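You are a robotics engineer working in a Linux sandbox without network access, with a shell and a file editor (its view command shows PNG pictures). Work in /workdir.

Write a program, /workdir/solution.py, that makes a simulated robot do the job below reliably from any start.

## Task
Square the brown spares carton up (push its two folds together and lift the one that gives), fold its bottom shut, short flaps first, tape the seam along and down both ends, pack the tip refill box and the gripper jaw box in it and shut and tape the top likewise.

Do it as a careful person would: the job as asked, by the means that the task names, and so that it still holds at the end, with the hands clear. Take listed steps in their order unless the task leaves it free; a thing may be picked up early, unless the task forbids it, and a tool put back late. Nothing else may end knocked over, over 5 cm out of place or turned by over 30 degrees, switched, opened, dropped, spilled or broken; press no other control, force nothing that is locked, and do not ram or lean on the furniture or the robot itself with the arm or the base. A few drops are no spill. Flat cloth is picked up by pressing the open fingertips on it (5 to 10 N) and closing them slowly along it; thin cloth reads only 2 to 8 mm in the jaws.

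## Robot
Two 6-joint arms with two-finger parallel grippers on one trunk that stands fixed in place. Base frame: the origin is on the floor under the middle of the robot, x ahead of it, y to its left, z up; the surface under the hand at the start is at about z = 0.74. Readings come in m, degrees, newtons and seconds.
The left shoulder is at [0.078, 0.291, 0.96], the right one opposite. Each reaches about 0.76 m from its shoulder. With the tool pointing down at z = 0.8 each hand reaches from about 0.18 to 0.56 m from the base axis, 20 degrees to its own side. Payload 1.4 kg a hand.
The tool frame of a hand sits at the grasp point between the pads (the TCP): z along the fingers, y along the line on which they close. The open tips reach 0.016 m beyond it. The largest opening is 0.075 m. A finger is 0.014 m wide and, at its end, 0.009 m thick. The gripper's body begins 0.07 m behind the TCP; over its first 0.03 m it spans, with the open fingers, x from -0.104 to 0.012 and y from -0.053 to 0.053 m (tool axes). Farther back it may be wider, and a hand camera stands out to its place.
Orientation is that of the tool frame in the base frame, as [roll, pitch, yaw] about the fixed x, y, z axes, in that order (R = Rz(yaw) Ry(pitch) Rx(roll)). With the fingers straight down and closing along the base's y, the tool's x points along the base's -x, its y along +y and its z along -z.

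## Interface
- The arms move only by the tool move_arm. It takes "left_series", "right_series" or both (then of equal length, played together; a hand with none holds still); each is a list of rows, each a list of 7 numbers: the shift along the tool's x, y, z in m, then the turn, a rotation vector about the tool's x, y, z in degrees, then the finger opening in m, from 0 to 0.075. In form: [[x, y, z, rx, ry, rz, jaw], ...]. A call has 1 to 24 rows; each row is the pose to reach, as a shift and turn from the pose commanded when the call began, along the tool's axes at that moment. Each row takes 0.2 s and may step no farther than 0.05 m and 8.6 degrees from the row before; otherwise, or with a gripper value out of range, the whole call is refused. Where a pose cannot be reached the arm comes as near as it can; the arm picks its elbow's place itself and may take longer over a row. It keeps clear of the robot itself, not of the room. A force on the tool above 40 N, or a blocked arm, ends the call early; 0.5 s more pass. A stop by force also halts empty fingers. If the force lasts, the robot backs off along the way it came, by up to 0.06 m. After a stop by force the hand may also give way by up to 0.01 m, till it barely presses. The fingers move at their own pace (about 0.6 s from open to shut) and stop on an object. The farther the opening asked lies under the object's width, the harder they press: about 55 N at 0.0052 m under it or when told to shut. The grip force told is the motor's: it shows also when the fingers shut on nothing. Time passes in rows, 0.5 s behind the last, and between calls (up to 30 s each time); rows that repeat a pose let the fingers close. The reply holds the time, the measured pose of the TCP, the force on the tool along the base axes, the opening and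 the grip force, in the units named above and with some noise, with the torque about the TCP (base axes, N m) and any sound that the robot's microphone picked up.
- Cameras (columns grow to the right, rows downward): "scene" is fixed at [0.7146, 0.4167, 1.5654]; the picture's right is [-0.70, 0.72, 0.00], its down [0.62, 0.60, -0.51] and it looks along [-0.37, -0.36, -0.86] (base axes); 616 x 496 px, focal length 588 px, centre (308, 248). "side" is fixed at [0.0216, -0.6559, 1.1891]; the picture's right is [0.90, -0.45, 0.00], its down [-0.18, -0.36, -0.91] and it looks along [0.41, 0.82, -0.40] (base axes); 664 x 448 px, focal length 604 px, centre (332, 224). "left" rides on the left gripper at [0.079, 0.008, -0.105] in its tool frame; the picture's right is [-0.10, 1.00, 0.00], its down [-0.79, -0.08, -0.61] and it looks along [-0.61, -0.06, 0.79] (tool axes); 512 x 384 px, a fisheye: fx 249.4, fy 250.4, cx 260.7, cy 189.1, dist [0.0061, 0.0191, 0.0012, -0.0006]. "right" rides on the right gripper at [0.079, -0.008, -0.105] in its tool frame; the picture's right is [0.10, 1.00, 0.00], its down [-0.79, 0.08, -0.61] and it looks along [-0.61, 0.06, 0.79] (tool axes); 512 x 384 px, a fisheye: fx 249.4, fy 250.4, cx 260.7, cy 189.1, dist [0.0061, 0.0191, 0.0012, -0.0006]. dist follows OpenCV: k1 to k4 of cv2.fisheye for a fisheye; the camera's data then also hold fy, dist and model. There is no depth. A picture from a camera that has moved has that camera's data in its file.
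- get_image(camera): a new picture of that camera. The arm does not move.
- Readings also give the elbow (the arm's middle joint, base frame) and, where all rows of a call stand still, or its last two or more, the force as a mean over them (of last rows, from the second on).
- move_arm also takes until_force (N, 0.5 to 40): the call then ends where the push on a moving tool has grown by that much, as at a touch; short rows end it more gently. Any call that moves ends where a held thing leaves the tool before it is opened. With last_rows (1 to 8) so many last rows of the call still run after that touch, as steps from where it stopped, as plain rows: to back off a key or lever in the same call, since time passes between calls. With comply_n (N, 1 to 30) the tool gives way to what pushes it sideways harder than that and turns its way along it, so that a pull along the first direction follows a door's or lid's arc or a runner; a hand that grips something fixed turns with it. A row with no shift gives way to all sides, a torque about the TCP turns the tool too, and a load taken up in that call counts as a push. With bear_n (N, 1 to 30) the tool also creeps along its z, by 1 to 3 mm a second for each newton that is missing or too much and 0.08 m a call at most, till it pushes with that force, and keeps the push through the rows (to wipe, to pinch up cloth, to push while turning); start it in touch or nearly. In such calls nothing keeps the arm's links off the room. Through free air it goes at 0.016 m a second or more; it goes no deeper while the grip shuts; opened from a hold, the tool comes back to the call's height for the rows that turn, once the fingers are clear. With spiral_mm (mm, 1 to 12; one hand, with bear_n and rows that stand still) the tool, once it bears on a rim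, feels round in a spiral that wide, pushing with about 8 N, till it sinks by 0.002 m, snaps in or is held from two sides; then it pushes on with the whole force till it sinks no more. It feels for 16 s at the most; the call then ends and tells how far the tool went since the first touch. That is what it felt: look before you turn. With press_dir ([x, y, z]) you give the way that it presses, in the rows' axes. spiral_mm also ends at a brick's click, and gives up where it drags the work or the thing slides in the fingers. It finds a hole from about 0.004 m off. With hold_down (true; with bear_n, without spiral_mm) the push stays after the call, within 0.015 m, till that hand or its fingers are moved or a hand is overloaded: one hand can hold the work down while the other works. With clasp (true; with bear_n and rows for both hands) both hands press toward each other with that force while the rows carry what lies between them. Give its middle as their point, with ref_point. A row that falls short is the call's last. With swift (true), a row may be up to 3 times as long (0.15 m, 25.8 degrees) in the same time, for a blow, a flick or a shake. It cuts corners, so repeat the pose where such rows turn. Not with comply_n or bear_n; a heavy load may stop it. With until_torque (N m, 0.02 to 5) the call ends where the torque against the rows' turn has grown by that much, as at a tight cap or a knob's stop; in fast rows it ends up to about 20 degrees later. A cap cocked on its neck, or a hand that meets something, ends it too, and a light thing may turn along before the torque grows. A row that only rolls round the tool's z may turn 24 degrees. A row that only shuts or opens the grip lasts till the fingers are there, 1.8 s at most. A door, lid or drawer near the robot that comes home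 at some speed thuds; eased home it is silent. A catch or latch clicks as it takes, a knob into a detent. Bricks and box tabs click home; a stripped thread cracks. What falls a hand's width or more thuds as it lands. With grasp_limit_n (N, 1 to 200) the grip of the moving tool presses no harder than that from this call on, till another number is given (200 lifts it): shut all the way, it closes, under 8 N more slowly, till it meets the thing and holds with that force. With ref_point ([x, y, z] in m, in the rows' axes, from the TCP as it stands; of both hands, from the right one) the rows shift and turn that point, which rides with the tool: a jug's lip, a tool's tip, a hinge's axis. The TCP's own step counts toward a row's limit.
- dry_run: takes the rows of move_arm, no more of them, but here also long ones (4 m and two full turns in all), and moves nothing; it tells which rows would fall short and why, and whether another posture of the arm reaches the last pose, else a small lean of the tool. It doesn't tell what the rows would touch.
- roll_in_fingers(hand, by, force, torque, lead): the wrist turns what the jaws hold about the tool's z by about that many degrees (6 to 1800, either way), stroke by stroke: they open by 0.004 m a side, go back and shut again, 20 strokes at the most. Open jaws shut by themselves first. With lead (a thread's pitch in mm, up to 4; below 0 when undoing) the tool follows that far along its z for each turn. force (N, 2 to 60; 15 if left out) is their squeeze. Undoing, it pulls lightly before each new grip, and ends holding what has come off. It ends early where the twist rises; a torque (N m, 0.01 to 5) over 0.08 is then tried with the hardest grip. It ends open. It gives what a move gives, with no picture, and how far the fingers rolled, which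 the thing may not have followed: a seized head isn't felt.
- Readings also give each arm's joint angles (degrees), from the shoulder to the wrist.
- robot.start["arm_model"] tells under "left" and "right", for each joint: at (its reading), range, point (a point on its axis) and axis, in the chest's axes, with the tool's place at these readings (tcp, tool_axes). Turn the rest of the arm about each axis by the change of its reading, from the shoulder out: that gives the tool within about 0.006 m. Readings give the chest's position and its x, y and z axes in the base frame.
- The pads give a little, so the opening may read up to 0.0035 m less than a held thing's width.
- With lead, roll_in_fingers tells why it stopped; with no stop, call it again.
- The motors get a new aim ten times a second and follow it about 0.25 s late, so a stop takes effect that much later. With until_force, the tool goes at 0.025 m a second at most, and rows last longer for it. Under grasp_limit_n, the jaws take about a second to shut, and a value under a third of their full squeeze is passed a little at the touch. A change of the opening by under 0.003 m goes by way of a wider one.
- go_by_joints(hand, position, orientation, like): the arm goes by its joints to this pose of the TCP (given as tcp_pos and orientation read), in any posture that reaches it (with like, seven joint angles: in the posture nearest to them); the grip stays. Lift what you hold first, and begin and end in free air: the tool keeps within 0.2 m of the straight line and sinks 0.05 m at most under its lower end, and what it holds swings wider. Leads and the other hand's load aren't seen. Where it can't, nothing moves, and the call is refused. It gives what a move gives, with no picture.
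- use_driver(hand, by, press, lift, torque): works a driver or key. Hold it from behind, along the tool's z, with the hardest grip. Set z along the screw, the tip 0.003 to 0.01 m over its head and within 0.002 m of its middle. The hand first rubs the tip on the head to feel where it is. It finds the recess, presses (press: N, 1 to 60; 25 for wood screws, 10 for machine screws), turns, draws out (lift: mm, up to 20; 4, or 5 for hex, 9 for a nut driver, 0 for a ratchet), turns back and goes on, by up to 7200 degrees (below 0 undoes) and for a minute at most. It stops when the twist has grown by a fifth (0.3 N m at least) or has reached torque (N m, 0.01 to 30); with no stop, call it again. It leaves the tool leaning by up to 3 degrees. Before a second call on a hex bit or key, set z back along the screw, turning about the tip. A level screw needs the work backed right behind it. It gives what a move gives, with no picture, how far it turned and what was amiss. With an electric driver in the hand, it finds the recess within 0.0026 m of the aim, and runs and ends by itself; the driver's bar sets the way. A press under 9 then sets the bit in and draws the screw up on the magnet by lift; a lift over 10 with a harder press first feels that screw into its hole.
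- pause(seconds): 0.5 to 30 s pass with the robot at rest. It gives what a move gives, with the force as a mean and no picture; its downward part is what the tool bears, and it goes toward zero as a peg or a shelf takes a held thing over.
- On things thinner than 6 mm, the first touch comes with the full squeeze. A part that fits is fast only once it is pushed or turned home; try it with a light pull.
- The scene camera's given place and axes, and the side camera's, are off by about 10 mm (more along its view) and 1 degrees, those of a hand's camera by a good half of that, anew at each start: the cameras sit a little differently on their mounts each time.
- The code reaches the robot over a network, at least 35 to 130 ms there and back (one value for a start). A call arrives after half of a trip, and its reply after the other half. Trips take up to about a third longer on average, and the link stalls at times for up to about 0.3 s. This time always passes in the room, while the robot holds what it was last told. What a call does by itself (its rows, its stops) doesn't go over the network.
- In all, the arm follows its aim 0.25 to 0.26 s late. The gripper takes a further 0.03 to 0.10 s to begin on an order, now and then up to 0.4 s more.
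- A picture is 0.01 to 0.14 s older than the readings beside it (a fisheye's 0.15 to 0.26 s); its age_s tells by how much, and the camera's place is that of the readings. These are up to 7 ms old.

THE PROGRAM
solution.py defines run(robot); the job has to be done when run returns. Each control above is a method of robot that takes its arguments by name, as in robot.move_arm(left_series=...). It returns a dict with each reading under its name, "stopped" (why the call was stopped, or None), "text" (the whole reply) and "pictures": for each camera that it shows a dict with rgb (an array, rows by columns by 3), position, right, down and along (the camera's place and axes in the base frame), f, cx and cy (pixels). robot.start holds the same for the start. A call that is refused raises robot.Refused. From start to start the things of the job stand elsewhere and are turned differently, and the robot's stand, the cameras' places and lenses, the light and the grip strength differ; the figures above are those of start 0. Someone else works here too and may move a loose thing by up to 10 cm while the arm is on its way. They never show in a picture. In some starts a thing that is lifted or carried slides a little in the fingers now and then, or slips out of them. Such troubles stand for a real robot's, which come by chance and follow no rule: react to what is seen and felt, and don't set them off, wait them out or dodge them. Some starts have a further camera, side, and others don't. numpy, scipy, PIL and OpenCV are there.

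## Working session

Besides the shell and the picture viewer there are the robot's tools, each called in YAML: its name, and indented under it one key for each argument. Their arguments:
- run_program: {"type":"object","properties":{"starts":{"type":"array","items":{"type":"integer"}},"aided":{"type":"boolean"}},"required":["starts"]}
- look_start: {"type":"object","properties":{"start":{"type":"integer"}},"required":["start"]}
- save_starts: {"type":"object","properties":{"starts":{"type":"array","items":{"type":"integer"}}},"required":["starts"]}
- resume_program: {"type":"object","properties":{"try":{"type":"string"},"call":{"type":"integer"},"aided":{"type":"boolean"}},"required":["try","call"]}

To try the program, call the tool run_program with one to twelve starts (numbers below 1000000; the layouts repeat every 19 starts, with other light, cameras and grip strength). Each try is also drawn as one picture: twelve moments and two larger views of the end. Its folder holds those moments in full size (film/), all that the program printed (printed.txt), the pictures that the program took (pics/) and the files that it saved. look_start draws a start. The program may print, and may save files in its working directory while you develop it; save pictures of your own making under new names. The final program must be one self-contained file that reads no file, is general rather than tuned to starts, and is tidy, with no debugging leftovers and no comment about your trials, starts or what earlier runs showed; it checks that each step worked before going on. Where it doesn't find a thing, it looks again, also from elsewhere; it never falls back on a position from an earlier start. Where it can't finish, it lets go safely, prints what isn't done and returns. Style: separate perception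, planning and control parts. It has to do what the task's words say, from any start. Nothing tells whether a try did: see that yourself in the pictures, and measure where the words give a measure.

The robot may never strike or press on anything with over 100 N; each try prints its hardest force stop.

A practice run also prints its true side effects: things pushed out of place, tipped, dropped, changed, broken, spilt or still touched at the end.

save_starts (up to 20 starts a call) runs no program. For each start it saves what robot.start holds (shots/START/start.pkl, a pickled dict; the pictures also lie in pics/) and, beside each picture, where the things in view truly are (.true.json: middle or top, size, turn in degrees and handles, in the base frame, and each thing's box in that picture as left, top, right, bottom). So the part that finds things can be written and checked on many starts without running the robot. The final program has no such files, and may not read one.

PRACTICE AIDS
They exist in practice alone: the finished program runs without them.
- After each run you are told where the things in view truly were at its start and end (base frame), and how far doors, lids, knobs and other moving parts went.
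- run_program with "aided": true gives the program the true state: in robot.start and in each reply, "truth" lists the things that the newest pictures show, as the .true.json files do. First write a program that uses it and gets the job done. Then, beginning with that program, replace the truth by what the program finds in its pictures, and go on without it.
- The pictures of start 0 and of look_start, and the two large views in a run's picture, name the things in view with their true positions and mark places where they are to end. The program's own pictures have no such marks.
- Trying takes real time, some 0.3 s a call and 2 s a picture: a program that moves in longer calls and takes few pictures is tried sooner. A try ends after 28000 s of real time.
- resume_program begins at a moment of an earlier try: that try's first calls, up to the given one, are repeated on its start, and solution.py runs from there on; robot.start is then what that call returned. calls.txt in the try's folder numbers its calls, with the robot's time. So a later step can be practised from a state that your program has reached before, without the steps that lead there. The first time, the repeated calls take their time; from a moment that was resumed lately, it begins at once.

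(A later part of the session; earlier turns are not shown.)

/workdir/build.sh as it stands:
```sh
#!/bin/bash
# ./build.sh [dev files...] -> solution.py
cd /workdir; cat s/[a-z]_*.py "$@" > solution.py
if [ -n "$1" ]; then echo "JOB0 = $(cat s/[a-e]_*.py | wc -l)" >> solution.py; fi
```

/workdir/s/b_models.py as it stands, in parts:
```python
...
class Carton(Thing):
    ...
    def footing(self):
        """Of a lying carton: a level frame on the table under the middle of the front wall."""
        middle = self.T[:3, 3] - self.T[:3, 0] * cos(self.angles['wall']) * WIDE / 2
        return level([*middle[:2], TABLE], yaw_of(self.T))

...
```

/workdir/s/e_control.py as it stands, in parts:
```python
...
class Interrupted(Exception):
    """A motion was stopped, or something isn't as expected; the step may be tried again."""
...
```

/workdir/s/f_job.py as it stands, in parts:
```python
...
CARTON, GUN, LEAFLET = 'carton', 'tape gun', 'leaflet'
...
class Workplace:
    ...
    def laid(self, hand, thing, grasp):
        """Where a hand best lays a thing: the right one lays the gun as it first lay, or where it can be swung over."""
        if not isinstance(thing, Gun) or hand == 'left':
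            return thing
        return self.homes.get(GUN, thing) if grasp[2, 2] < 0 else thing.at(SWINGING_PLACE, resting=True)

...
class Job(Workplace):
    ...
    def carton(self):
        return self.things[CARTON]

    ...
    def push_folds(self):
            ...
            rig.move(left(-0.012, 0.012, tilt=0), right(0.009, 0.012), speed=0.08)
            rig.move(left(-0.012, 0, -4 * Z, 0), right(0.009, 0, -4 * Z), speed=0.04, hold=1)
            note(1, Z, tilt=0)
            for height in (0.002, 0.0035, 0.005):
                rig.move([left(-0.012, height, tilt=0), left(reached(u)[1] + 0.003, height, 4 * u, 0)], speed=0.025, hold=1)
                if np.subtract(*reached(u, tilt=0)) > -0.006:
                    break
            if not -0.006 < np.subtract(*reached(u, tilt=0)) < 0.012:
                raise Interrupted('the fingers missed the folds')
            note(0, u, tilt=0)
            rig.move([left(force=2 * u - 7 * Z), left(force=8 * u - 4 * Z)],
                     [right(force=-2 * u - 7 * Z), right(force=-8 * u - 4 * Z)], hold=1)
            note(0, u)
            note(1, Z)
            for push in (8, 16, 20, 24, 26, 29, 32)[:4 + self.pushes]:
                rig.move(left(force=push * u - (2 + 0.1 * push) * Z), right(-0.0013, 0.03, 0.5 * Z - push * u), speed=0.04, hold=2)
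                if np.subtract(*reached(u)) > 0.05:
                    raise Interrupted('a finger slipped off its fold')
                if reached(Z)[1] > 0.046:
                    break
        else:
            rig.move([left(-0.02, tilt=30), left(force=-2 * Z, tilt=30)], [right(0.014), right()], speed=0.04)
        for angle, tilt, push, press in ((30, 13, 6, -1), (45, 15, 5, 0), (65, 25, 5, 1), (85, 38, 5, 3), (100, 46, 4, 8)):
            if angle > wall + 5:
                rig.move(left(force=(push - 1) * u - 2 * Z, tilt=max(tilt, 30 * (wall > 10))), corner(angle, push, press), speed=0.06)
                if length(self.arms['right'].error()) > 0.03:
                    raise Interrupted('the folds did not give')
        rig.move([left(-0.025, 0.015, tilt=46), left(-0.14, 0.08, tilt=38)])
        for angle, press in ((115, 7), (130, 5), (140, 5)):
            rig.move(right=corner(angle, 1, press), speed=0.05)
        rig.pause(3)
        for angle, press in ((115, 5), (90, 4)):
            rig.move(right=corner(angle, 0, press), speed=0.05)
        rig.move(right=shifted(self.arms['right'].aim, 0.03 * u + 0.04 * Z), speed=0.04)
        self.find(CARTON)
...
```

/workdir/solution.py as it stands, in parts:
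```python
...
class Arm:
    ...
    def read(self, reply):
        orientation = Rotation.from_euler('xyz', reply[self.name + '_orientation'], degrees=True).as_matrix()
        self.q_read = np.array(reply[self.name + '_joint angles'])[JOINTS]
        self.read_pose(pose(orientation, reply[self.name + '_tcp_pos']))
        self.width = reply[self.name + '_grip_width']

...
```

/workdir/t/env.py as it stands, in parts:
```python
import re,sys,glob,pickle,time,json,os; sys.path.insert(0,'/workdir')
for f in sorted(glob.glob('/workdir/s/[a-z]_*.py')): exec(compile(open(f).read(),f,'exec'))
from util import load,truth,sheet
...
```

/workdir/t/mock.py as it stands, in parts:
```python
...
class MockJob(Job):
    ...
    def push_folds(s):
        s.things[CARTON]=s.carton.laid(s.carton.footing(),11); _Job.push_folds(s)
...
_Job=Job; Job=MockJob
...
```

```bash
cd /workdir; sed -n 301,600p s/c_perception.py; ./build.sh; awk 'length>120' solution.py | wc -l; awk 'length>130' solution.py | wc -l; python3 -m pyflakes solution.py 2>&1 | head
```

```text
            score += maps[layer][i:i + score.shape[0], j:j + score.shape[1]]
    places = []
    while len(places) < count and scores.max() > 0.15 * len(points):
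        k, i, j = np.unravel_index(scores.argmax(), scores.shape)
        places.append(thing.at(pose(rot(Z, yaws[k]) @ thing.T[:3, :3], [xs[i + border], ys[j + border], 0])))
        scores[abs(wrapped(yaws - yaws[k], thing.period)) < 20, max(i - 5, 0):i + 6, max(j - 5, 0):j + 6] = 0
    return places


def colour_votes(pictures, colour, spots, others):
    """For each spot of a table, how many pictures show a colour there that no other thing explains, less those that don't."""
    around, votes = solids_of(others), np.zeros(spots.shape[:2])
    for picture in pictures:
        explained = depth_of(picture, [(solid, T) for solid, T in around if blends(colour, solid.colour)]) < 9
        shown = np.where(picture.evidence(colour) > 0, 1 - cv2.resize(np.float32(explained), picture.size), -1)
        seen = picture.sees(spots.reshape(-1, 3), np.minimum(picture.veil, depth_of(picture, around)))
        votes += sample(shown, picture.project(spots.reshape(-1, 3)).reshape(*votes.shape, 2)) * seen.reshape(votes.shape)
    return votes


def search_postures(pictures, thing, others, count=5):
    """Tries a thing at random in any posture and at any height; gives the poses in which it covers its colours best.

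    Each try begins with one of the thing's solids where its colour has the most votes. The best are bettered in small steps.
    """
    cell, chance = 0.007, np.random.default_rng(0)
    low, high = np.array(FALLING_ROOM).T
    shape = ((high - low) / cell).astype(int)
    spots = low + cell * (np.indices(shape).reshape(3, -1).T + 0.5)
    parts = [(solid, T) for solid, T in thing.parts() if solid.colour and solid.half.min() > 0.004]
    votes = [colour_votes(pictures, solid.colour, spots.reshape(shape[0], -1, 3), others).reshape(shape) for solid, _ in parts]
    pivot = np.mean([T[:3, 3] for _, T in parts], axis=0)
    fillings = [filling([part])[0] - pivot for part in parts]

    def merits_of(turns, places):
        merits = 0
        for vote, points in zip(votes, fillings):
            cells = (points @ turns.transpose(0, 2, 1) + places[:, None] - low) / cell - 0.5
            merits += map_coordinates(vote, cells.T, order=0, cval=-len(pictures)).mean(axis=0)
        return merits

    tries = []
    for vote, (solid, T) in zip(votes, parts):
        seeds = np.argsort(-uniform_filter(vote, int(2 * solid.half.min() / cell)).ravel())[:int(np.prod(2 * solid.half / cell))]
        turns = Rotation.from_quat(chance.normal(size=(10000, 4))).as_matrix()
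        places = spots[chance.choice(seeds, len(turns))] + turns @ (pivot - T[:3, 3])
        best = np.argsort(-merits_of(turns, places))[:50]
        tries.append((turns[best], places[best]))
    turns, places = map(np.concatenate, zip(*tries))
    for spread in np.geomspace(1, 0.1, 200):
        new_turns = Rotation.from_rotvec(0.3 * spread * chance.normal(size=places.shape)).as_matrix() @ turns
        new_places = places + 0.015 * spread * chance.normal(size=places.shape)
        better = merits_of(new_turns, new_places) > merits_of(turns, places)
        turns[better], places[better] = new_turns[better], new_places[better]
    found = []
    for k in np.argsort(-merits_of(turns, places)):
        aloft = thing.at(pose(turns[k], places[k]) @ pose(p=-pivot), resting=False)
        if len(found) < count and all(np.greater(apart(aloft.T, other.T), (0.05, 25)).any() for other in found):
            found.append(aloft.at(resting=aloft.corners()[:, 2].min() < TABLE + 0.025))
    return found


def cover(picture, carton, others):
    """How many of the rays that should meet the carton show card, less those that don't."""
    shown = depth_of(picture, carton.solids()) < np.minimum(picture.veil, depth_of(picture, solids_of(others)))
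    return (2 * sample(picture.mask('card'), picture.grid) - 1)[shown].sum()


def with_short_flaps(pictures, carton, guesses, others):
    """Short flaps show too few edges to be measured: each gets its first guessed angle, unless another fits clearly better."""
    for flap in product(ENDS, HANDS):
        choices = [carton.at(angles={flap: angle}) for angle in dict.fromkeys(guess.angles[flap] for guess in guesses)]
        carton = choices[0] if len(choices) == 1 else max(choices, key=lambda choice: 12 * (choice is choices[0]) + sum(
            cover(picture, choice, others) for picture in pictures))
    return carton


def locate(pictures, guesses, others, region=None, turn=180):
    """Finds a thing in the pictures, at one of the guessed poses or else anywhere in a region.

    Gives the thing as it fits best and a verdict: 'seen', 'hidden' if the pictures can't tell, or 'lost';
    or, with the verdict 'glimpsed', a place in the region that deserves a better look.
    """
    def merit(result):
        """Of fits that look alike, the first is preferred, and then the nearest to a guess of the same posture."""
        T = result.things[0].T
        way = min(length((T - guess.T)[:3, 3]) + length((T - guess.T)[2, :3]) for guess in guesses)
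        return 2 * result.found[0] - result.expected[0] - 100 * min(way, 0.5) + 15 * (result is results[0])

    def share(result):
        return result.found[0] / max(result.expected[0], 1)

    def try_out(places):
        results.extend(fit(pictures, [place], [place.freedoms()], others) for place in places)

    def in_doubt():
        best = max(results, key=merit)
        return region is not None and (share(best) < 0.75 or best.found[0] < 25)

    results = []
    try_out(guesses)
    if in_doubt():
        for guess in guesses:
            yaws = np.arange(-min(turn, guess.period / 2), min(turn, guess.period / 2), 6.0)
            try_out(search(pictures, guess, others, region, yaws))
    if in_doubt() and isinstance(guesses[0], Gun) and len(guesses) > 1:
        try_out(search_postures(pictures, guesses[0], others))
        try_out(max(results, key=merit).things)
    best = max(results, key=merit)
    sharp = best.scatter < max(0.009, 2 * min(picture.slack[0] for picture in pictures))
    if best.found[0] >= 25 and share(best) >= best.things[0].plainness and sharp:
        if isinstance(best.things[0], Carton):
            return with_short_flaps(list(map(Picture.seen_from, pictures, best.cameras)), best.things[0], guesses, others), 'seen'
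        return best.things[0], 'seen'
    if region is not None and best.found[0] >= 15 and share(best) > 0.4:
        return best.things[0], 'glimpsed'
    return guesses[0], 'lost' if results[0].expected[0] >= 25 and share(results[0]) < guesses[0].plainness else 'hidden'


def seen_grasp(picture, mount, thing, grasp):
    """How a hand truly holds a thing, going by the thing's first solid in that hand's picture."""
    solid, T = thing.parts()[0]
    held = Thing(thing.name, [(solid, inv(grasp) @ T)]).at(resting=False)
    result = fit([picture.seen_from(mount, (0.001, 0.2))], [held], [IN_FINGERS], reach=0.015)
    return grasp @ inv(result.things[0].T) if result.found[0] >= max(12, 0.55 * result.expected[0]) else grasp


def in_view(picture, points, solids):
    origin = picture.T[:3, 3]
    return picture.sees(points) & (nearest_solid(solids, origin, unit(points - origin)) > length(points - origin) - 0.012)


def taped_shares(pictures, carton, others):
    """How much tape shows on the left wall, the seam and the right wall; nan where no picture can tell.

    Tape is known as a band of its width whose colour differs from that of the board on both sides of it.
    """
    rim, solids, shares = carton.rim(), solids_of([carton, *others]), []
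    pictures = [picture.seen_from(T) for picture, T in zip(pictures, fit(pictures, [carton], [{}], others).cameras)]
    wall = np.c_[np.full(10, LONG / 2 + BOARD), np.zeros(10), np.linspace(-0.008, -0.03, 10)]
    for line, out in ((wall * [-1, 1, 1], -X), (np.linspace([-0.09, 0, BOARD], [0.09, 0, BOARD], 19), Z), (wall, X)):
        votes = np.full((1 + len(pictures), len(line)), -1)
        lanes = [apply(rim, line + across * Y) for across in np.linspace(-0.042, 0.042, 29)]
        for vote, picture in zip(votes, pictures):
            seen = np.all([in_view(picture, lane, solids) for lane in lanes[::7]], axis=0)
            seen &= unit(picture.T[:3, 3] - lanes[14]) @ rim[:3, :3] @ out > 0.25
            colours = np.log(sample(picture.rgb, np.array([picture.project(lane) for lane in lanes])))
            near, far = colours[4:13] - colours[:9], colours[16:25] - colours[20:]
            steps = (near * far).sum(axis=2) / np.maximum(length(near), length(far)).clip(1e-3)
            vote[seen] = (steps.max(axis=0) > 0.055)[seen]
        votes = votes.max(axis=0)
        shares.append(votes[votes >= 0].mean() if (votes >= 0).mean() > 0.5 else np.nan)
    return np.array(shares)


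def colour_share(picture, box):
    """How much of a box, were it at this pose, shows its colour."""
    points = filling(box.solids())[0]
    return (sample(picture.evidence(box.colour), picture.project(points)[None])[0] > 0).mean()


def shows_inside(picture, carton, box):
    """Whether the box's colour shows within the carton's walls."""
    points = np.array(list(product(np.arange(-0.1, 0.1, 0.002), np.arange(-0.066, 0.066, 0.002), [-0.055])))
    pixels = picture.project(points := apply(carton.rim(), points))
    return (sample(picture.mask(box.colour), pixels[None])[0] * in_view(picture, points, carton.solids())).mean() > 0.01


Sighting = namedtuple('Sighting', 'camera q T information')
JOINT_SCATTER = np.array([0.15, 0.2, 0.2, 0.4, 0.4, 0.5])
SCENE_SLACK = (0.012, 1.1)


def sight(picture, carton, camera, q=None):
    """Where a camera stands relative to the carton, going by its picture alone; None if that shows too little."""
    result = fit([picture], [carton], [{}], reach=0.04)
    if result.found[0] < max(100 if q is None else 40, 0.7 * result.expected[0]):
        return None
    return Sighting(camera, q, inv(carton.T) @ result.cameras[0], result.information)


# Stretches of an open finger's outline as its own camera sees them, and the side on which the finger ends.
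FINGER_EDGES = [((-0.0268, 0.0406, 0.0055), (-0.0434, 0.0406, -0.0205), -Y),
                ((0.0015, 0.0453, 0.0095), (0.0035, 0.0469, -0.0085), Y),
                ((0.0045, 0.0497, -0.0185), (0.0065, 0.0574, -0.0425), Y)]


def sight_fingers(picture, hand):
    """Where a hand's camera sits on the tool, going by the open fingers in a picture whose pose is the mount."""
    points, outward = [], []
    for (start, end, side), mirror in product(FINGER_EDGES, ([1, 1, 1], [1, -1, 1])):
        points.append(np.linspace(start, end, 10) * mirror)
        out = unit(np.cross(points[-1] - picture.T[:3, 3], points[-1][-1] - points[-1][0]))
        outward.append(out * np.sign(out @ (side * mirror))[:, None])
    points, outward, mount, state = np.vstack(points), np.vstack(outward), picture.T, np.zeros(6)
    for window in (16, 10, 5, 3, 3):
        misses, worth = find_edges(picture, points, outward, np.full(len(points), 'finger'), window)
        seen = np.isfinite(misses)
        effects = camera_effects(picture, points, worth)[seen]
        step, information = robust_step(effects, misses[seen], max(0.7, window / 5), state)
        state = state + step
        picture.T = mount @ twist(state * picture.slack)
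    if (abs(misses[seen]) < 1).sum() < 0.7 * len(points):
        return None
    return Sighting(hand, None, picture.T, information / np.outer(picture.slack, picture.slack))


def calibrate(kinematics, mounts, sightings, carton):
    """Finds the errors of the joint readings and the cameras' mounts from sightings of the carton and the fingers.

    Gives the offsets of each arm's joints, the true mount of each camera, and the carton where it truly lies.
    """
    spreads = np.r_[0.05, 0.05, 5, np.repeat(SCENE_SLACK, 3), np.tile([1.5] * 6 + [0.006] * 3 + [0.5] * 3, 2)]
    weights = []
    for seen in sightings:
        scatter = np.linalg.inv(seen.information + np.diag(np.repeat([0.1, 20.0], 3) ** -2))
        scatter += np.diag(np.repeat([0.0008, 0.1], 3) ** 2)
        if seen.q is not None:
            T = kinematics[seen.camera].forward(seen.q) @ mounts[seen.camera]
            effects = np.array([untwist(inv(T) @ kinematics[seen.camera].forward(seen.q + step) @ mounts[seen.camera])
                                for step in np.diag(JOINT_SCATTER)])
            scatter += effects.T @ effects
        weights.append(np.linalg.cholesky(np.linalg.inv(scatter)).T)

    def unpack(state):
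        place, scene, left, left_mount, right, right_mount = np.split(state * spreads, [3, 9, 15, 21, 27])
        errors = {'scene': scene, 'left': left_mount, 'right': right_mount}
        return ({'left': left, 'right': right}, {camera: T @ twist(errors[camera]) for camera, T in mounts.items()},
                pose(rot(Z, place[2]) @ carton.T[:3, :3], carton.T[:3, 3] + [*place[:2], 0]))

    def misses(state):
        offsets, cameras, place = unpack(state)
        out = [state]
        for seen, weight in zip(sightings, weights):
            T = cameras[seen.camera]
            if seen.q is not None:
                T = inv(place) @ kinematics[seen.camera].forward(seen.q + offsets[seen.camera]) @ T
            elif seen.camera == 'scene':
                T = inv(place) @ T
            miss = weight @ untwist(inv(seen.T) @ T)
            out.append(miss / (1 + miss @ miss / 25) ** 0.25)
        return np.concatenate(out)

    offsets, cameras, place = unpack(least_squares(misses, np.zeros(len(spreads)), ftol=1e-4).x)
    return offsets, cameras, carton.at(place)


class Cameras:
    """Takes pictures, each with the best knowledge of where its camera stands."""

    def __init__(self, robot, arms):
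        self.robot, self.arms = robot, arms
        self.told = {name: camera_pose(robot.start['pictures'][name]) for name in ('scene', *HANDS)}
        self.told.update({hand: inv(arm.reading) @ self.told[hand] for hand, arm in arms.items()})
        self.mounts, self.gains = dict(self.told), dict.fromkeys(self.told, ())
        self.slack = {'scene': SCENE_SLACK, **dict.fromkeys(HANDS, (0.012, 2.5))}

    def take(self, name):
        """A picture; one from a hand is taken again as long as that hand sways."""
        arm = self.arms.get(name)
        for _ in range(5):
            data = self.robot.get_image(camera=name)['pictures'][name]
            if not arm:
                break
            before = arm.reading
            arm.read_pose(camera_pose(data) @ inv(self.told[name]))
            if np.less(apart(before, arm.reading), (0.002, 0.6)).all():
                break
        T = self.mounts[name]
        robot = np.vstack([each.kinematics.spheres(each.q, each.width) for each in self.arms.values()])
        picture = Picture(data, arm.T @ T if arm else T, self.slack[name], robot, self.gains[name])
        self.gains[name] = picture.all_gains
        return picture

    def sight_fingers(self, hand, pictures):
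        """In the median of many pictures the room blurs away and the fingers stay."""
        data = {**pictures[0].data, 'rgb': np.median([p.data['rgb'] * p.gains for p in pictures], axis=0)}
        nothing = np.array([[0, 0, -9, 0]])
        return sight_fingers(Picture(data, self.mounts[hand], (0.007, 0.5), nothing), hand)

    def adopt(self, mounts, sighted):
        self.mounts = mounts
        self.slack.update({name: (0.0015, 0.12) if name == 'scene' else (0.002, 0.5) for name in sighted})
46
5
python3.13: No module named pyflakes
```

```bash
cd /workdir; cp -r s s_bak16; python3 - <<'E'
import ast,re,collections
src=open('solution.py').read(); t=ast.parse(src)
names=collections.Counter(re.findall(r'[A-Za-z_]\w*',src))
for n in ast.walk(t):
    if isinstance(n,(ast.FunctionDef,ast.ClassDef)) and names[n.name]<2: print('unused def',n.name)
    if isinstance(n,ast.Name) and isinstance(n.ctx,ast.Store) and names[n.id]<2: print('unused',n.id)
    if isinstance(n,ast.alias) and names[(n.asname or n.name)]<2: print('unused import',n.name)
    if isinstance(n,ast.Attribute) and isinstance(n.ctx,ast.Store) and names[n.attr]<2: print('unused attr',n.attr)
    if isinstance(n,ast.FunctionDef):
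        used={m.id for m in ast.walk(n) if isinstance(m,ast.Name) and isinstance(m.ctx,ast.Load)}
        for a in n.args.args:
            if a.arg not in used and a.arg!='self': print('unused arg',n.name,a.arg)
        for m in ast.walk(n):
            if isinstance(m,ast.Name) and isinstance(m.ctx,ast.Store) and m.id not in used and m.id!='_': print('unused local',n.name,m.id)
E
for f in s/*.py; do awk -v f=$f 'length>120{print substr(f,3,1) NR": "$0}' $f; done
```

```text
unused def run
c18: FALLING_ROOM = ((0.17, 0.8), (-0.85, 0.5), (TABLE - 0.01, TABLE + 0.28))    # where a dropped thing may have come to rest
c56:         self.gains = np.median(gains / gains[:, 1:2], axis=0) * gains[-1, 1]    # a camera's cast stays, its exposure changes
c65:         robot = robot[length(robot[:, :3] - origin) > robot[:, 3] + 0.028] * [1, 1, 1, 1.2] + [0, 0, 0, 0.004 + self.slack[0]]
c276:     return nearest_solid(solids, picture.T[:3, 3], picture.rays(picture.grid.reshape(-1, 2))).reshape(picture.veil.shape)
c311:     """For each spot of a table, how many pictures show a colour there that no other thing explains, less those that don't."""
c317:         votes += sample(shown, picture.project(spots.reshape(-1, 3)).reshape(*votes.shape, 2)) * seen.reshape(votes.shape)
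c324:     Each try begins with one of the thing's solids where its colour has the most votes. The best are bettered in small steps.
c331:     votes = [colour_votes(pictures, solid.colour, spots.reshape(shape[0], -1, 3), others).reshape(shape) for solid, _ in parts]
c344:         seeds = np.argsort(-uniform_filter(vote, int(2 * solid.half.min() / cell)).ravel())[:int(np.prod(2 * solid.half / cell))]
c370:     """Short flaps show too few edges to be measured: each gets its first guessed angle, unless another fits clearly better."""
c413:             return with_short_flaps(list(map(Picture.seen_from, pictures, best.cameras)), best.things[0], guesses, others), 'seen'
c430:     return picture.sees(points) & (nearest_solid(solids, origin, unit(points - origin)) > length(points - origin) - 0.012)
d13: TAPING_PLACES = [level([x, y, TABLE], yaw) for x, y, yaw in ((0.42, -0.035, -33), (0.41, -0.035, -34), (0.405, -0.035, -37))]
d187:     It swings between the fingers, and comes down askew since its roll lies to one side. Gives the tool's and the gun's poses.
d220:     return comfort(arm, [shifted(T, 0.06 * Z), T], Space(space.solids + thing.bulk()), min(thing.grip.width + 0.028, JAW_OPEN))
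d224:     """As grasp_comfort, but without what is the same at every place: the fingers' gaps to the thing and to the table."""
d250:             for box, pitch, along, roll in product((thing, turned_round(thing)), (-20, 0, 20, 40), (0, 0.03), (0, 15, -15))]
d318:     return all(comfort(arms[hand], [aim.T, shifted(aim.T, -0.017 * X)], Space([])) > 3 for hand, aim in zip(HANDS, aims))
d370:     """Shut fingers on the outside of a long flap: the right hand's on the front one, the left hand's on the back one."""
d413:     """How far the gun leans at the left wall: well clear of its blade's cutting, if the wrist has that room at the robot's stand."""
d443:     return floor_of(carton) @ pose(rot(X, -tilt) @ rot(Z, 180 * (hand == 'left')) @ rot(Y, pitch), [along, across, rise])
e62:         return np.vstack([spheres, placed_spheres(self.kinematics.forward(q) @ inv(self.load.grasp), self.load.grip.spheres)])
e80:         self.trim = np.where(way * self.ways > 0.9, self.trim + 0.8 * miss, np.where(way, -0.45 * FRICTION * way, self.trim))
e112:         paths = {hand: [aim if isinstance(aim, Aim) else Aim(aim) for aim in (path if isinstance(path, list) else [path])]
e117:             legs = {hand: self._leg(self.arms[hand], path[min(i, len(path) - 1)], by_joints) for hand, path in paths.items()}
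e133:         """A function that gives pose and wrench along the way to an aim; its length, its turn and its change of force."""
e162:                 series[hand + '_series'] = [[*untwist(inv(arm.commanded) @ T).tolist(), float(np.clip(jaw, 0, JAW_OPEN))]
e202:             plan = {arm.name: [(arm.nudge(), arm.jaw)] for arm in map(self.arms.get, hands) if length(arm.error()) > 0.002}
e210:         goals = {hand: aim for hand, aim in goals.items() if aim.jaw is not None or not np.allclose(aim.T, self.arms[hand].aim)}
f10: HAUNTS = {CARTON: (WHOLE_TABLE, 60), LEAFLET: (((0.58, 0.85), (-0.3, 0.3)), 30)}    # where to search, and how far turned
f55:             views = viewpoints(self.arms[hand], np.asarray(spot), space, other_arm, self.cameras.mounts['scene'][:3, 3], bearings)
f207:         """The nearest place for a thing that is clear of the polygons taken and of the other things; if can be, one that suits."""
f349:             comfort(self.arms[hand], [dragging(footing, 0.03, 0, across)[k].T for footing in (start, FLAT_PLACE)], Space([]))
f382:             return [apply(arm.T - aim.T, FINGER_END * Z) @ axis for arm, aim in zip(self.arms.values(), (left(tilt=tilt), right()))]
f396:                 rig.move([left(-0.012, height, tilt=0), left(reached(u)[1] + 0.003, height, 4 * u, 0)], speed=0.025, hold=1)
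f407:                 rig.move(left(force=push * u - (2 + 0.1 * push) * Z), right(-0.0013, 0.03, 0.5 * Z - push * u), speed=0.04, hold=2)
f414:         for angle, tilt, push, press in ((30, 13, 6, -1), (45, 15, 5, 0), (65, 25, 5, 1), (85, 38, 5, 3), (100, 46, 4, 8)):
f416:                 rig.move(left(force=(push - 1) * u - 2 * Z, tilt=max(tilt, 30 * (wall > 10))), corner(angle, push, press), speed=0.06)
f506:             return [pinching(between(start, end, share), hand, height, jaw, wall + share * (91 - wall)) for hand in HANDS]
f556:         rig.move_both([aims(angle, 2) for angle in range(first + 15, 151, 15)] + [aims(160, 3), aims(165, 5)], speed=0.05)
f578:         rig.move([steady(1), steady()], [on_long_flap(rim, 'front', *place) for place in ((70, 3), (50, 0), (45, 0, 0.02))],
f590:         rig.move([on_long_flap(rim, 'back', a, 6) for a in angles], [against_front_wall(rim, 0, 6 * cos(a)) for a in angles],
f601:         return Aim(gun_on_seam(rim, along, height, lean) @ grasp, upward * Z - forward * rim[:3, 0], at=inv(grasp)[:3, 3])
f668:                         gun(-0.13, -0.014, lean), gun(-wall, -0.014, lean), gun(-wall, -0.014, lean, -5.5)], speed=0.04, hold=2)
f686:         place = self.free_place('right', self.homes[GUN], gun_grasp(), [] if self.packed else [(WORK_AREA, 0)], most_turn=15)
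f797:             if any(shows_inside(picture, carton, thing) for picture in self.view(dict.fromkeys(hands, carton.rim()[:3, 3]))):
```

```bash
cd /workdir; cat t/mock.py; cat sub.py
```

```text
exec(open('/workdir/t/env.py').read())
FOUND=pickle.load(open('/workdir/tmp/found.pkl','rb'))
LOW=[]; EX=np.r_[np.zeros(26),np.full(25,0.003),np.zeros(4),0,0,0,0,-0.005,0.012,0.02,0,0.03,0.03,0.02,np.full(7,0.035),0.045,np.full(5,0.03)]
class Mock:
    class Refused(Exception): pass
    def __init__(s,i):
        s.start=load(i); s.cur=dict(s.start); s.n=0; s.job=None; s.notes={}; s.pics=0
        s.cmd={h:pose(Rotation.from_euler('xyz',s.start[h+'_orientation'],degrees=True).as_matrix(),s.start[h+'_tcp_pos']) for h in K}
    def note(s,kind,val):
        f=sys._getframe(1); names=[]
        while f:
            if f.f_code.co_filename.endswith('f_job.py') and f.f_code.co_name not in('attempt','run','<lambda>'): names.append(f'{f.f_code.co_name}:{f.f_lineno}')
            f=f.f_back
        k=('<'.join(names[:2]),kind); s.notes[k]=min(s.notes.get(k,9e9),val)
    def move_arm(s,**kw):
        s.cur=dict(s.cur,pictures={},stopped=None,text=''); s.n+=1
        track={h:[(np.array(s.cur[h+'_joint angles'])[JOINTS],s.cur[h+'_grip_width'])] for h in K}
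        for h in K:
            rows=kw.get(h+'_series')
            if not rows: continue
            q=track[h][0][0]; P=np.eye(4)
            for r in rows:
                D=twist(np.array(r[:6])); d,a=apart(P,D); P=D
                assert d<=0.05 and a<=8.6
                q,e=K[h].inverse(s.cmd[h]@D,q); track[h].append((q,r[6]))
                if e>2e-3: s.note(h+' unreachable',-1000*e)
            s.cmd[h]=T=s.cmd[h]@D; w=r[6]; arm=s.job.arms[h]
            if w==0 and 'grasp_limit_n' in kw: w=min((t for t in s.job.others() if t.grip),key=lambda t:length(t.corners().mean(0)-T[:3,3])).grip.width
            elif arm.load: w=arm.load.grip.width
            s.cur.update({h+'_tcp_pos':list(T[:3,3]),h+'_orientation':list(Rotation.from_matrix(T[:3,:3]).as_euler('xyz',degrees=True)),h+'_joint angles':list(np.insert(q,2,0)),h+'_grip_width':w})
            e=K[h].inverse(arm.aim,arm.q_aim)[1]
            if e>2e-3: s.note(h+' aim unreachable',-1000*e)
        held=[a.load.name for a in s.job.arms.values() if a.load]; caller=sys._getframe(3).f_code.co_name
        spaces={t.name:Space(t.solids()) for t in s.job.things.values() if t.name not in held and t.name not in s.job.packed and not(t.grip and t.T[2,3]>0.7 and length((t.T-s.job.carton.T)[:2,3])<0.06) and (t.name!='carton' and t.name not in s.job.doubts or caller=='travel')}
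        for i in range(1,max(map(len,track.values()))):
            S={}
            for h in K:
                q,w=track[h][min(i,len(track[h])-1)]; arm=s.job.arms[h]; S[h]=K[h].spheres(q,w)
                if arm.load: S[h]=np.vstack([placed_spheres(K[h].forward(q)@inv(arm.load.grasp),arm.load.grip.spheres),S[h]])
                if len(track[h])>1:
                    for n,sp in spaces.items():
                        g=sp.gaps(S[h][:-UPPER_ARM])
                        if g[:-5].min()<0.008: s.note(h+' near '+n,1000*g[:-5].min())
                    g=Space([]).gaps(S[h][:-UPPER_ARM])[:4].min()
                    if g<0.015: s.note(h+' near stand',1000*g)
            if caller!='travel' and not s.job.unseen and sys._getframe(3).f_code.co_name not in('pick','put','release','pack','drag') and sys._getframe(4).f_code.co_name not in('pick','put','release','pack','drag') and not held:
                for h in K: LOW.append((sys._getframe(3).f_code.co_name,S[h][S[h][:,2]-S[h][:,3]<0.812]))
            g=gap_between(*[V[-79:]+np.c_[np.zeros((79,3)),EX] for V in S.values()])+0.035
            if g<0.012: s.note("arms",1000*g)
        s.cur['t']+=0.5+0.2*(max(map(len,track.values()))-1); return s.cur
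    def go_by_joints(s,**k): raise s.Refused
    def pause(s,seconds): s.cur['t']+=seconds; return s.cur
class Cams:
    def __init__(s,r): s.r=r; s.mounts={'left':0,'right':0,'scene':camera_pose(r.start['pictures']['scene'])}
    def take(s,n): s.r.pics+=1
def layout(i):
    T=true_things(truth(i))
    for n,t in(('carton',Carton()),('leaflet',leaflet()),('tape gun',Gun()),(REFILLS,Box(REFILLS,(0.135,0.052,0.042),'yellow')),(JAWS,Box(JAWS,(0.125,0.05,0.036),'blue'))):
        if n not in T:
            if FOUND[i,n][0,3]<2: T[n]=t.at(FOUND[i,n])
            else: print('no',n)
    return T
def seen_grasp(p,m,t,g): return g
def taped_shares(*a): return np.ones(3)
def shows_inside(*a): return True
def colour_share(*a): return 0
def locate(pictures,guesses,*a): return guesses[0],'seen'
_route=route
def route(*a,**k):
    r=_route(*a,**k)
    if r[0]>0.005: M.note('route lack '+a[0].name,-1000*r[0])
    return r
class MockJob(Job):
    def __init__(s,robot):
        _Job.__init__(s,robot); robot.job=s; s.cameras=Cams(robot)
    def calibrate(s):
        s.things[CARTON]=carton=TT[CARTON]; s.find(CARTON); space=s.space()
        for hand,arm in s.arms.items():
            s.rig.travel(space,**{OTHER[hand]:at_rest(OTHER[hand])}); P=calibration_poses(arm,s.arms[OTHER[hand]],carton.T[:3,3],space)
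            if len(P)<9: M.note('few views',len(P))
            for T in P: s.rig.travel(space,**{hand:T})
    def survey(s):
        for x,y in((0.4,0.42),(0.6,0.18)):
            if len(s.view({hand:(x,y*SIDE[hand],TABLE) for hand in HANDS}))<3: M.note('no survey view',x)
        s.things.update(TT); s.unseen=[]
    def shift(s,name,*a):
        b=s.things[name]; _Job.shift(s,name,*a); print(' shift',name,err(s.things[name],b),end=';')
    def push_folds(s):
        s.things[CARTON]=s.carton.laid(s.carton.footing(),11); _Job.push_folds(s)
    def attempt(s,step): return step()
_Job=Job; Job=MockJob
for i in map(int,sys.argv[1].split(',')):
    M=Mock(i); TT=layout(i); t0=time.time(); print('==',i,end=' ')
    try: run(M)
    finally:
        print(f'   calls {M.n} pics {M.pics} t {M.cur["t"]:.0f} cpu {time.time()-t0:.0f} gun {err(M.job.things[GUN],TT[GUN])} place {M.job.carton.T[:2,3].round(3).tolist()}')
        for (w,k),v in M.notes.items(): print('  ',w,k,round(v))
pickle.dump(LOW,open('/workdir/tmp/low.pkl','wb'))
import os
def sub(f,a,b,n=1):
    f='/workdir/'+({'a':'s/a_geometry.py','b':'s/b_models.py','c':'s/c_perception.py','d':'s/d_planning.py','e':'s/e_control.py','f':'s/f_job.py'}.get(f,f))
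    s=open(f).read(); assert a in s,(f,a); assert n==0 or s.count(a)==1,(f,a,s.count(a)); open(f,'w').write(s.replace(a,b))
def cut(f,a,z,b):
    "replace from the start of a up to (not including) z"
    f='/workdir/'+({'a':'s/a_geometry.py','b':'s/b_models.py','c':'s/c_perception.py','d':'s/d_planning.py','e':'s/e_control.py','f':'s/f_job.py'}.get(f,f))
    s=open(f).read(); assert s.count(a)==1,(f,a,s.count(a)); i=s.index(a); j=s.index(z,i+1) if z else len(s); open(f,'w').write(s[:i]+b+s[j:])
```

```bash
cd /workdir; export OMP_NUM_THREADS=1; cat t/env.py | head -12; cat > t/trace.py <<'E'
# python3 t/trace.py DIR layouts : hash of all mock calls of the sources in DIR
import sys,hashlib
D=sys.argv[1]; sys.argv[1]=sys.argv[2]
env=open('/workdir/t/env.py').read().replace('/workdir/s/',f'/workdir/{D}/')
src=open('/workdir/t/mock.py').read().replace("exec(open('/workdir/t/env.py').read())",'')
exec(env)
import glob
exec(compile(open(f'/workdir/{D}/f_job.py').read().replace("raise Interrupted('the fingers missed","str('").replace("raise Interrupted('a finger slipped","str('").replace("raise Interrupted('the folds did not give","str('"),'f_job.py','exec'))
TR=[]
src=src.replace("s.cur=dict(s.cur,pictures={},stopped=None,text=''); s.n+=1","s.cur=dict(s.cur,pictures={},stopped=None,text=''); s.n+=1; TR.append(repr({k:np.round(v,6).tolist() for k,v in kw.items()}))")
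src=src.replace("s.things[CARTON]=s.carton.laid(s.carton.footing(),11); _Job.push_folds(s)","c=s.carton; _Job.push_folds(s); s.things[CARTON]=c.laid(c.footing(),11); _Job.push_folds(s)")
src=src.replace("for (w,k),v in M.notes.items(): print('  ',w,k,round(v))","print(len(TR),hashlib.md5(''.join(TR).encode()).hexdigest()); open(f'/workdir/tmp/trace_{D}.txt','w').write('\\n'.join(TR))")
exec(src)
E
python3 t/trace.py s_bak16 4 2>&1 | tail -3
```

```text
import re,sys,glob,pickle,time,json,os; sys.path.insert(0,'/workdir')
for f in sorted(glob.glob('/workdir/s/[a-z]_*.py')): exec(compile(open(f).read(),f,'exec'))
from util import load,truth,sheet
from PIL import Image
np.set_printoptions(precision=1,suppress=True,linewidth=190)
S0=load(0); K={h:Kinematics(S0['arm_model'][h],np.array(S0['chest position'])) for h in HANDS}
def robot_spheres(r): return np.vstack([K[h].spheres(np.array(r[h+'_joint angles'])[JOINTS],r[h+'_grip_width']) for h in HANDS])
def overlay(p,rgb,things,scale=1,all=False):
    im=cv2.resize(rgb,None,fx=scale,fy=scale,interpolation=cv2.INTER_CUBIC)
    for t in things:
        n,o,c=outline(p,t,[x for x in things if x is not t]); M=marks_of(t)
        if all:
== 4  shift tip refill box -20,60,15; shift gripper jaw box -40,-80,15; shift tape gun 0,-160,0;The carton is packed, shut and taped.
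   calls 522 pics 196 t 1073 cpu 70 gun 0,0,0 place [0.41, -0.035]
522 0740b4cda63f50b84ce7663b05fec00e
```

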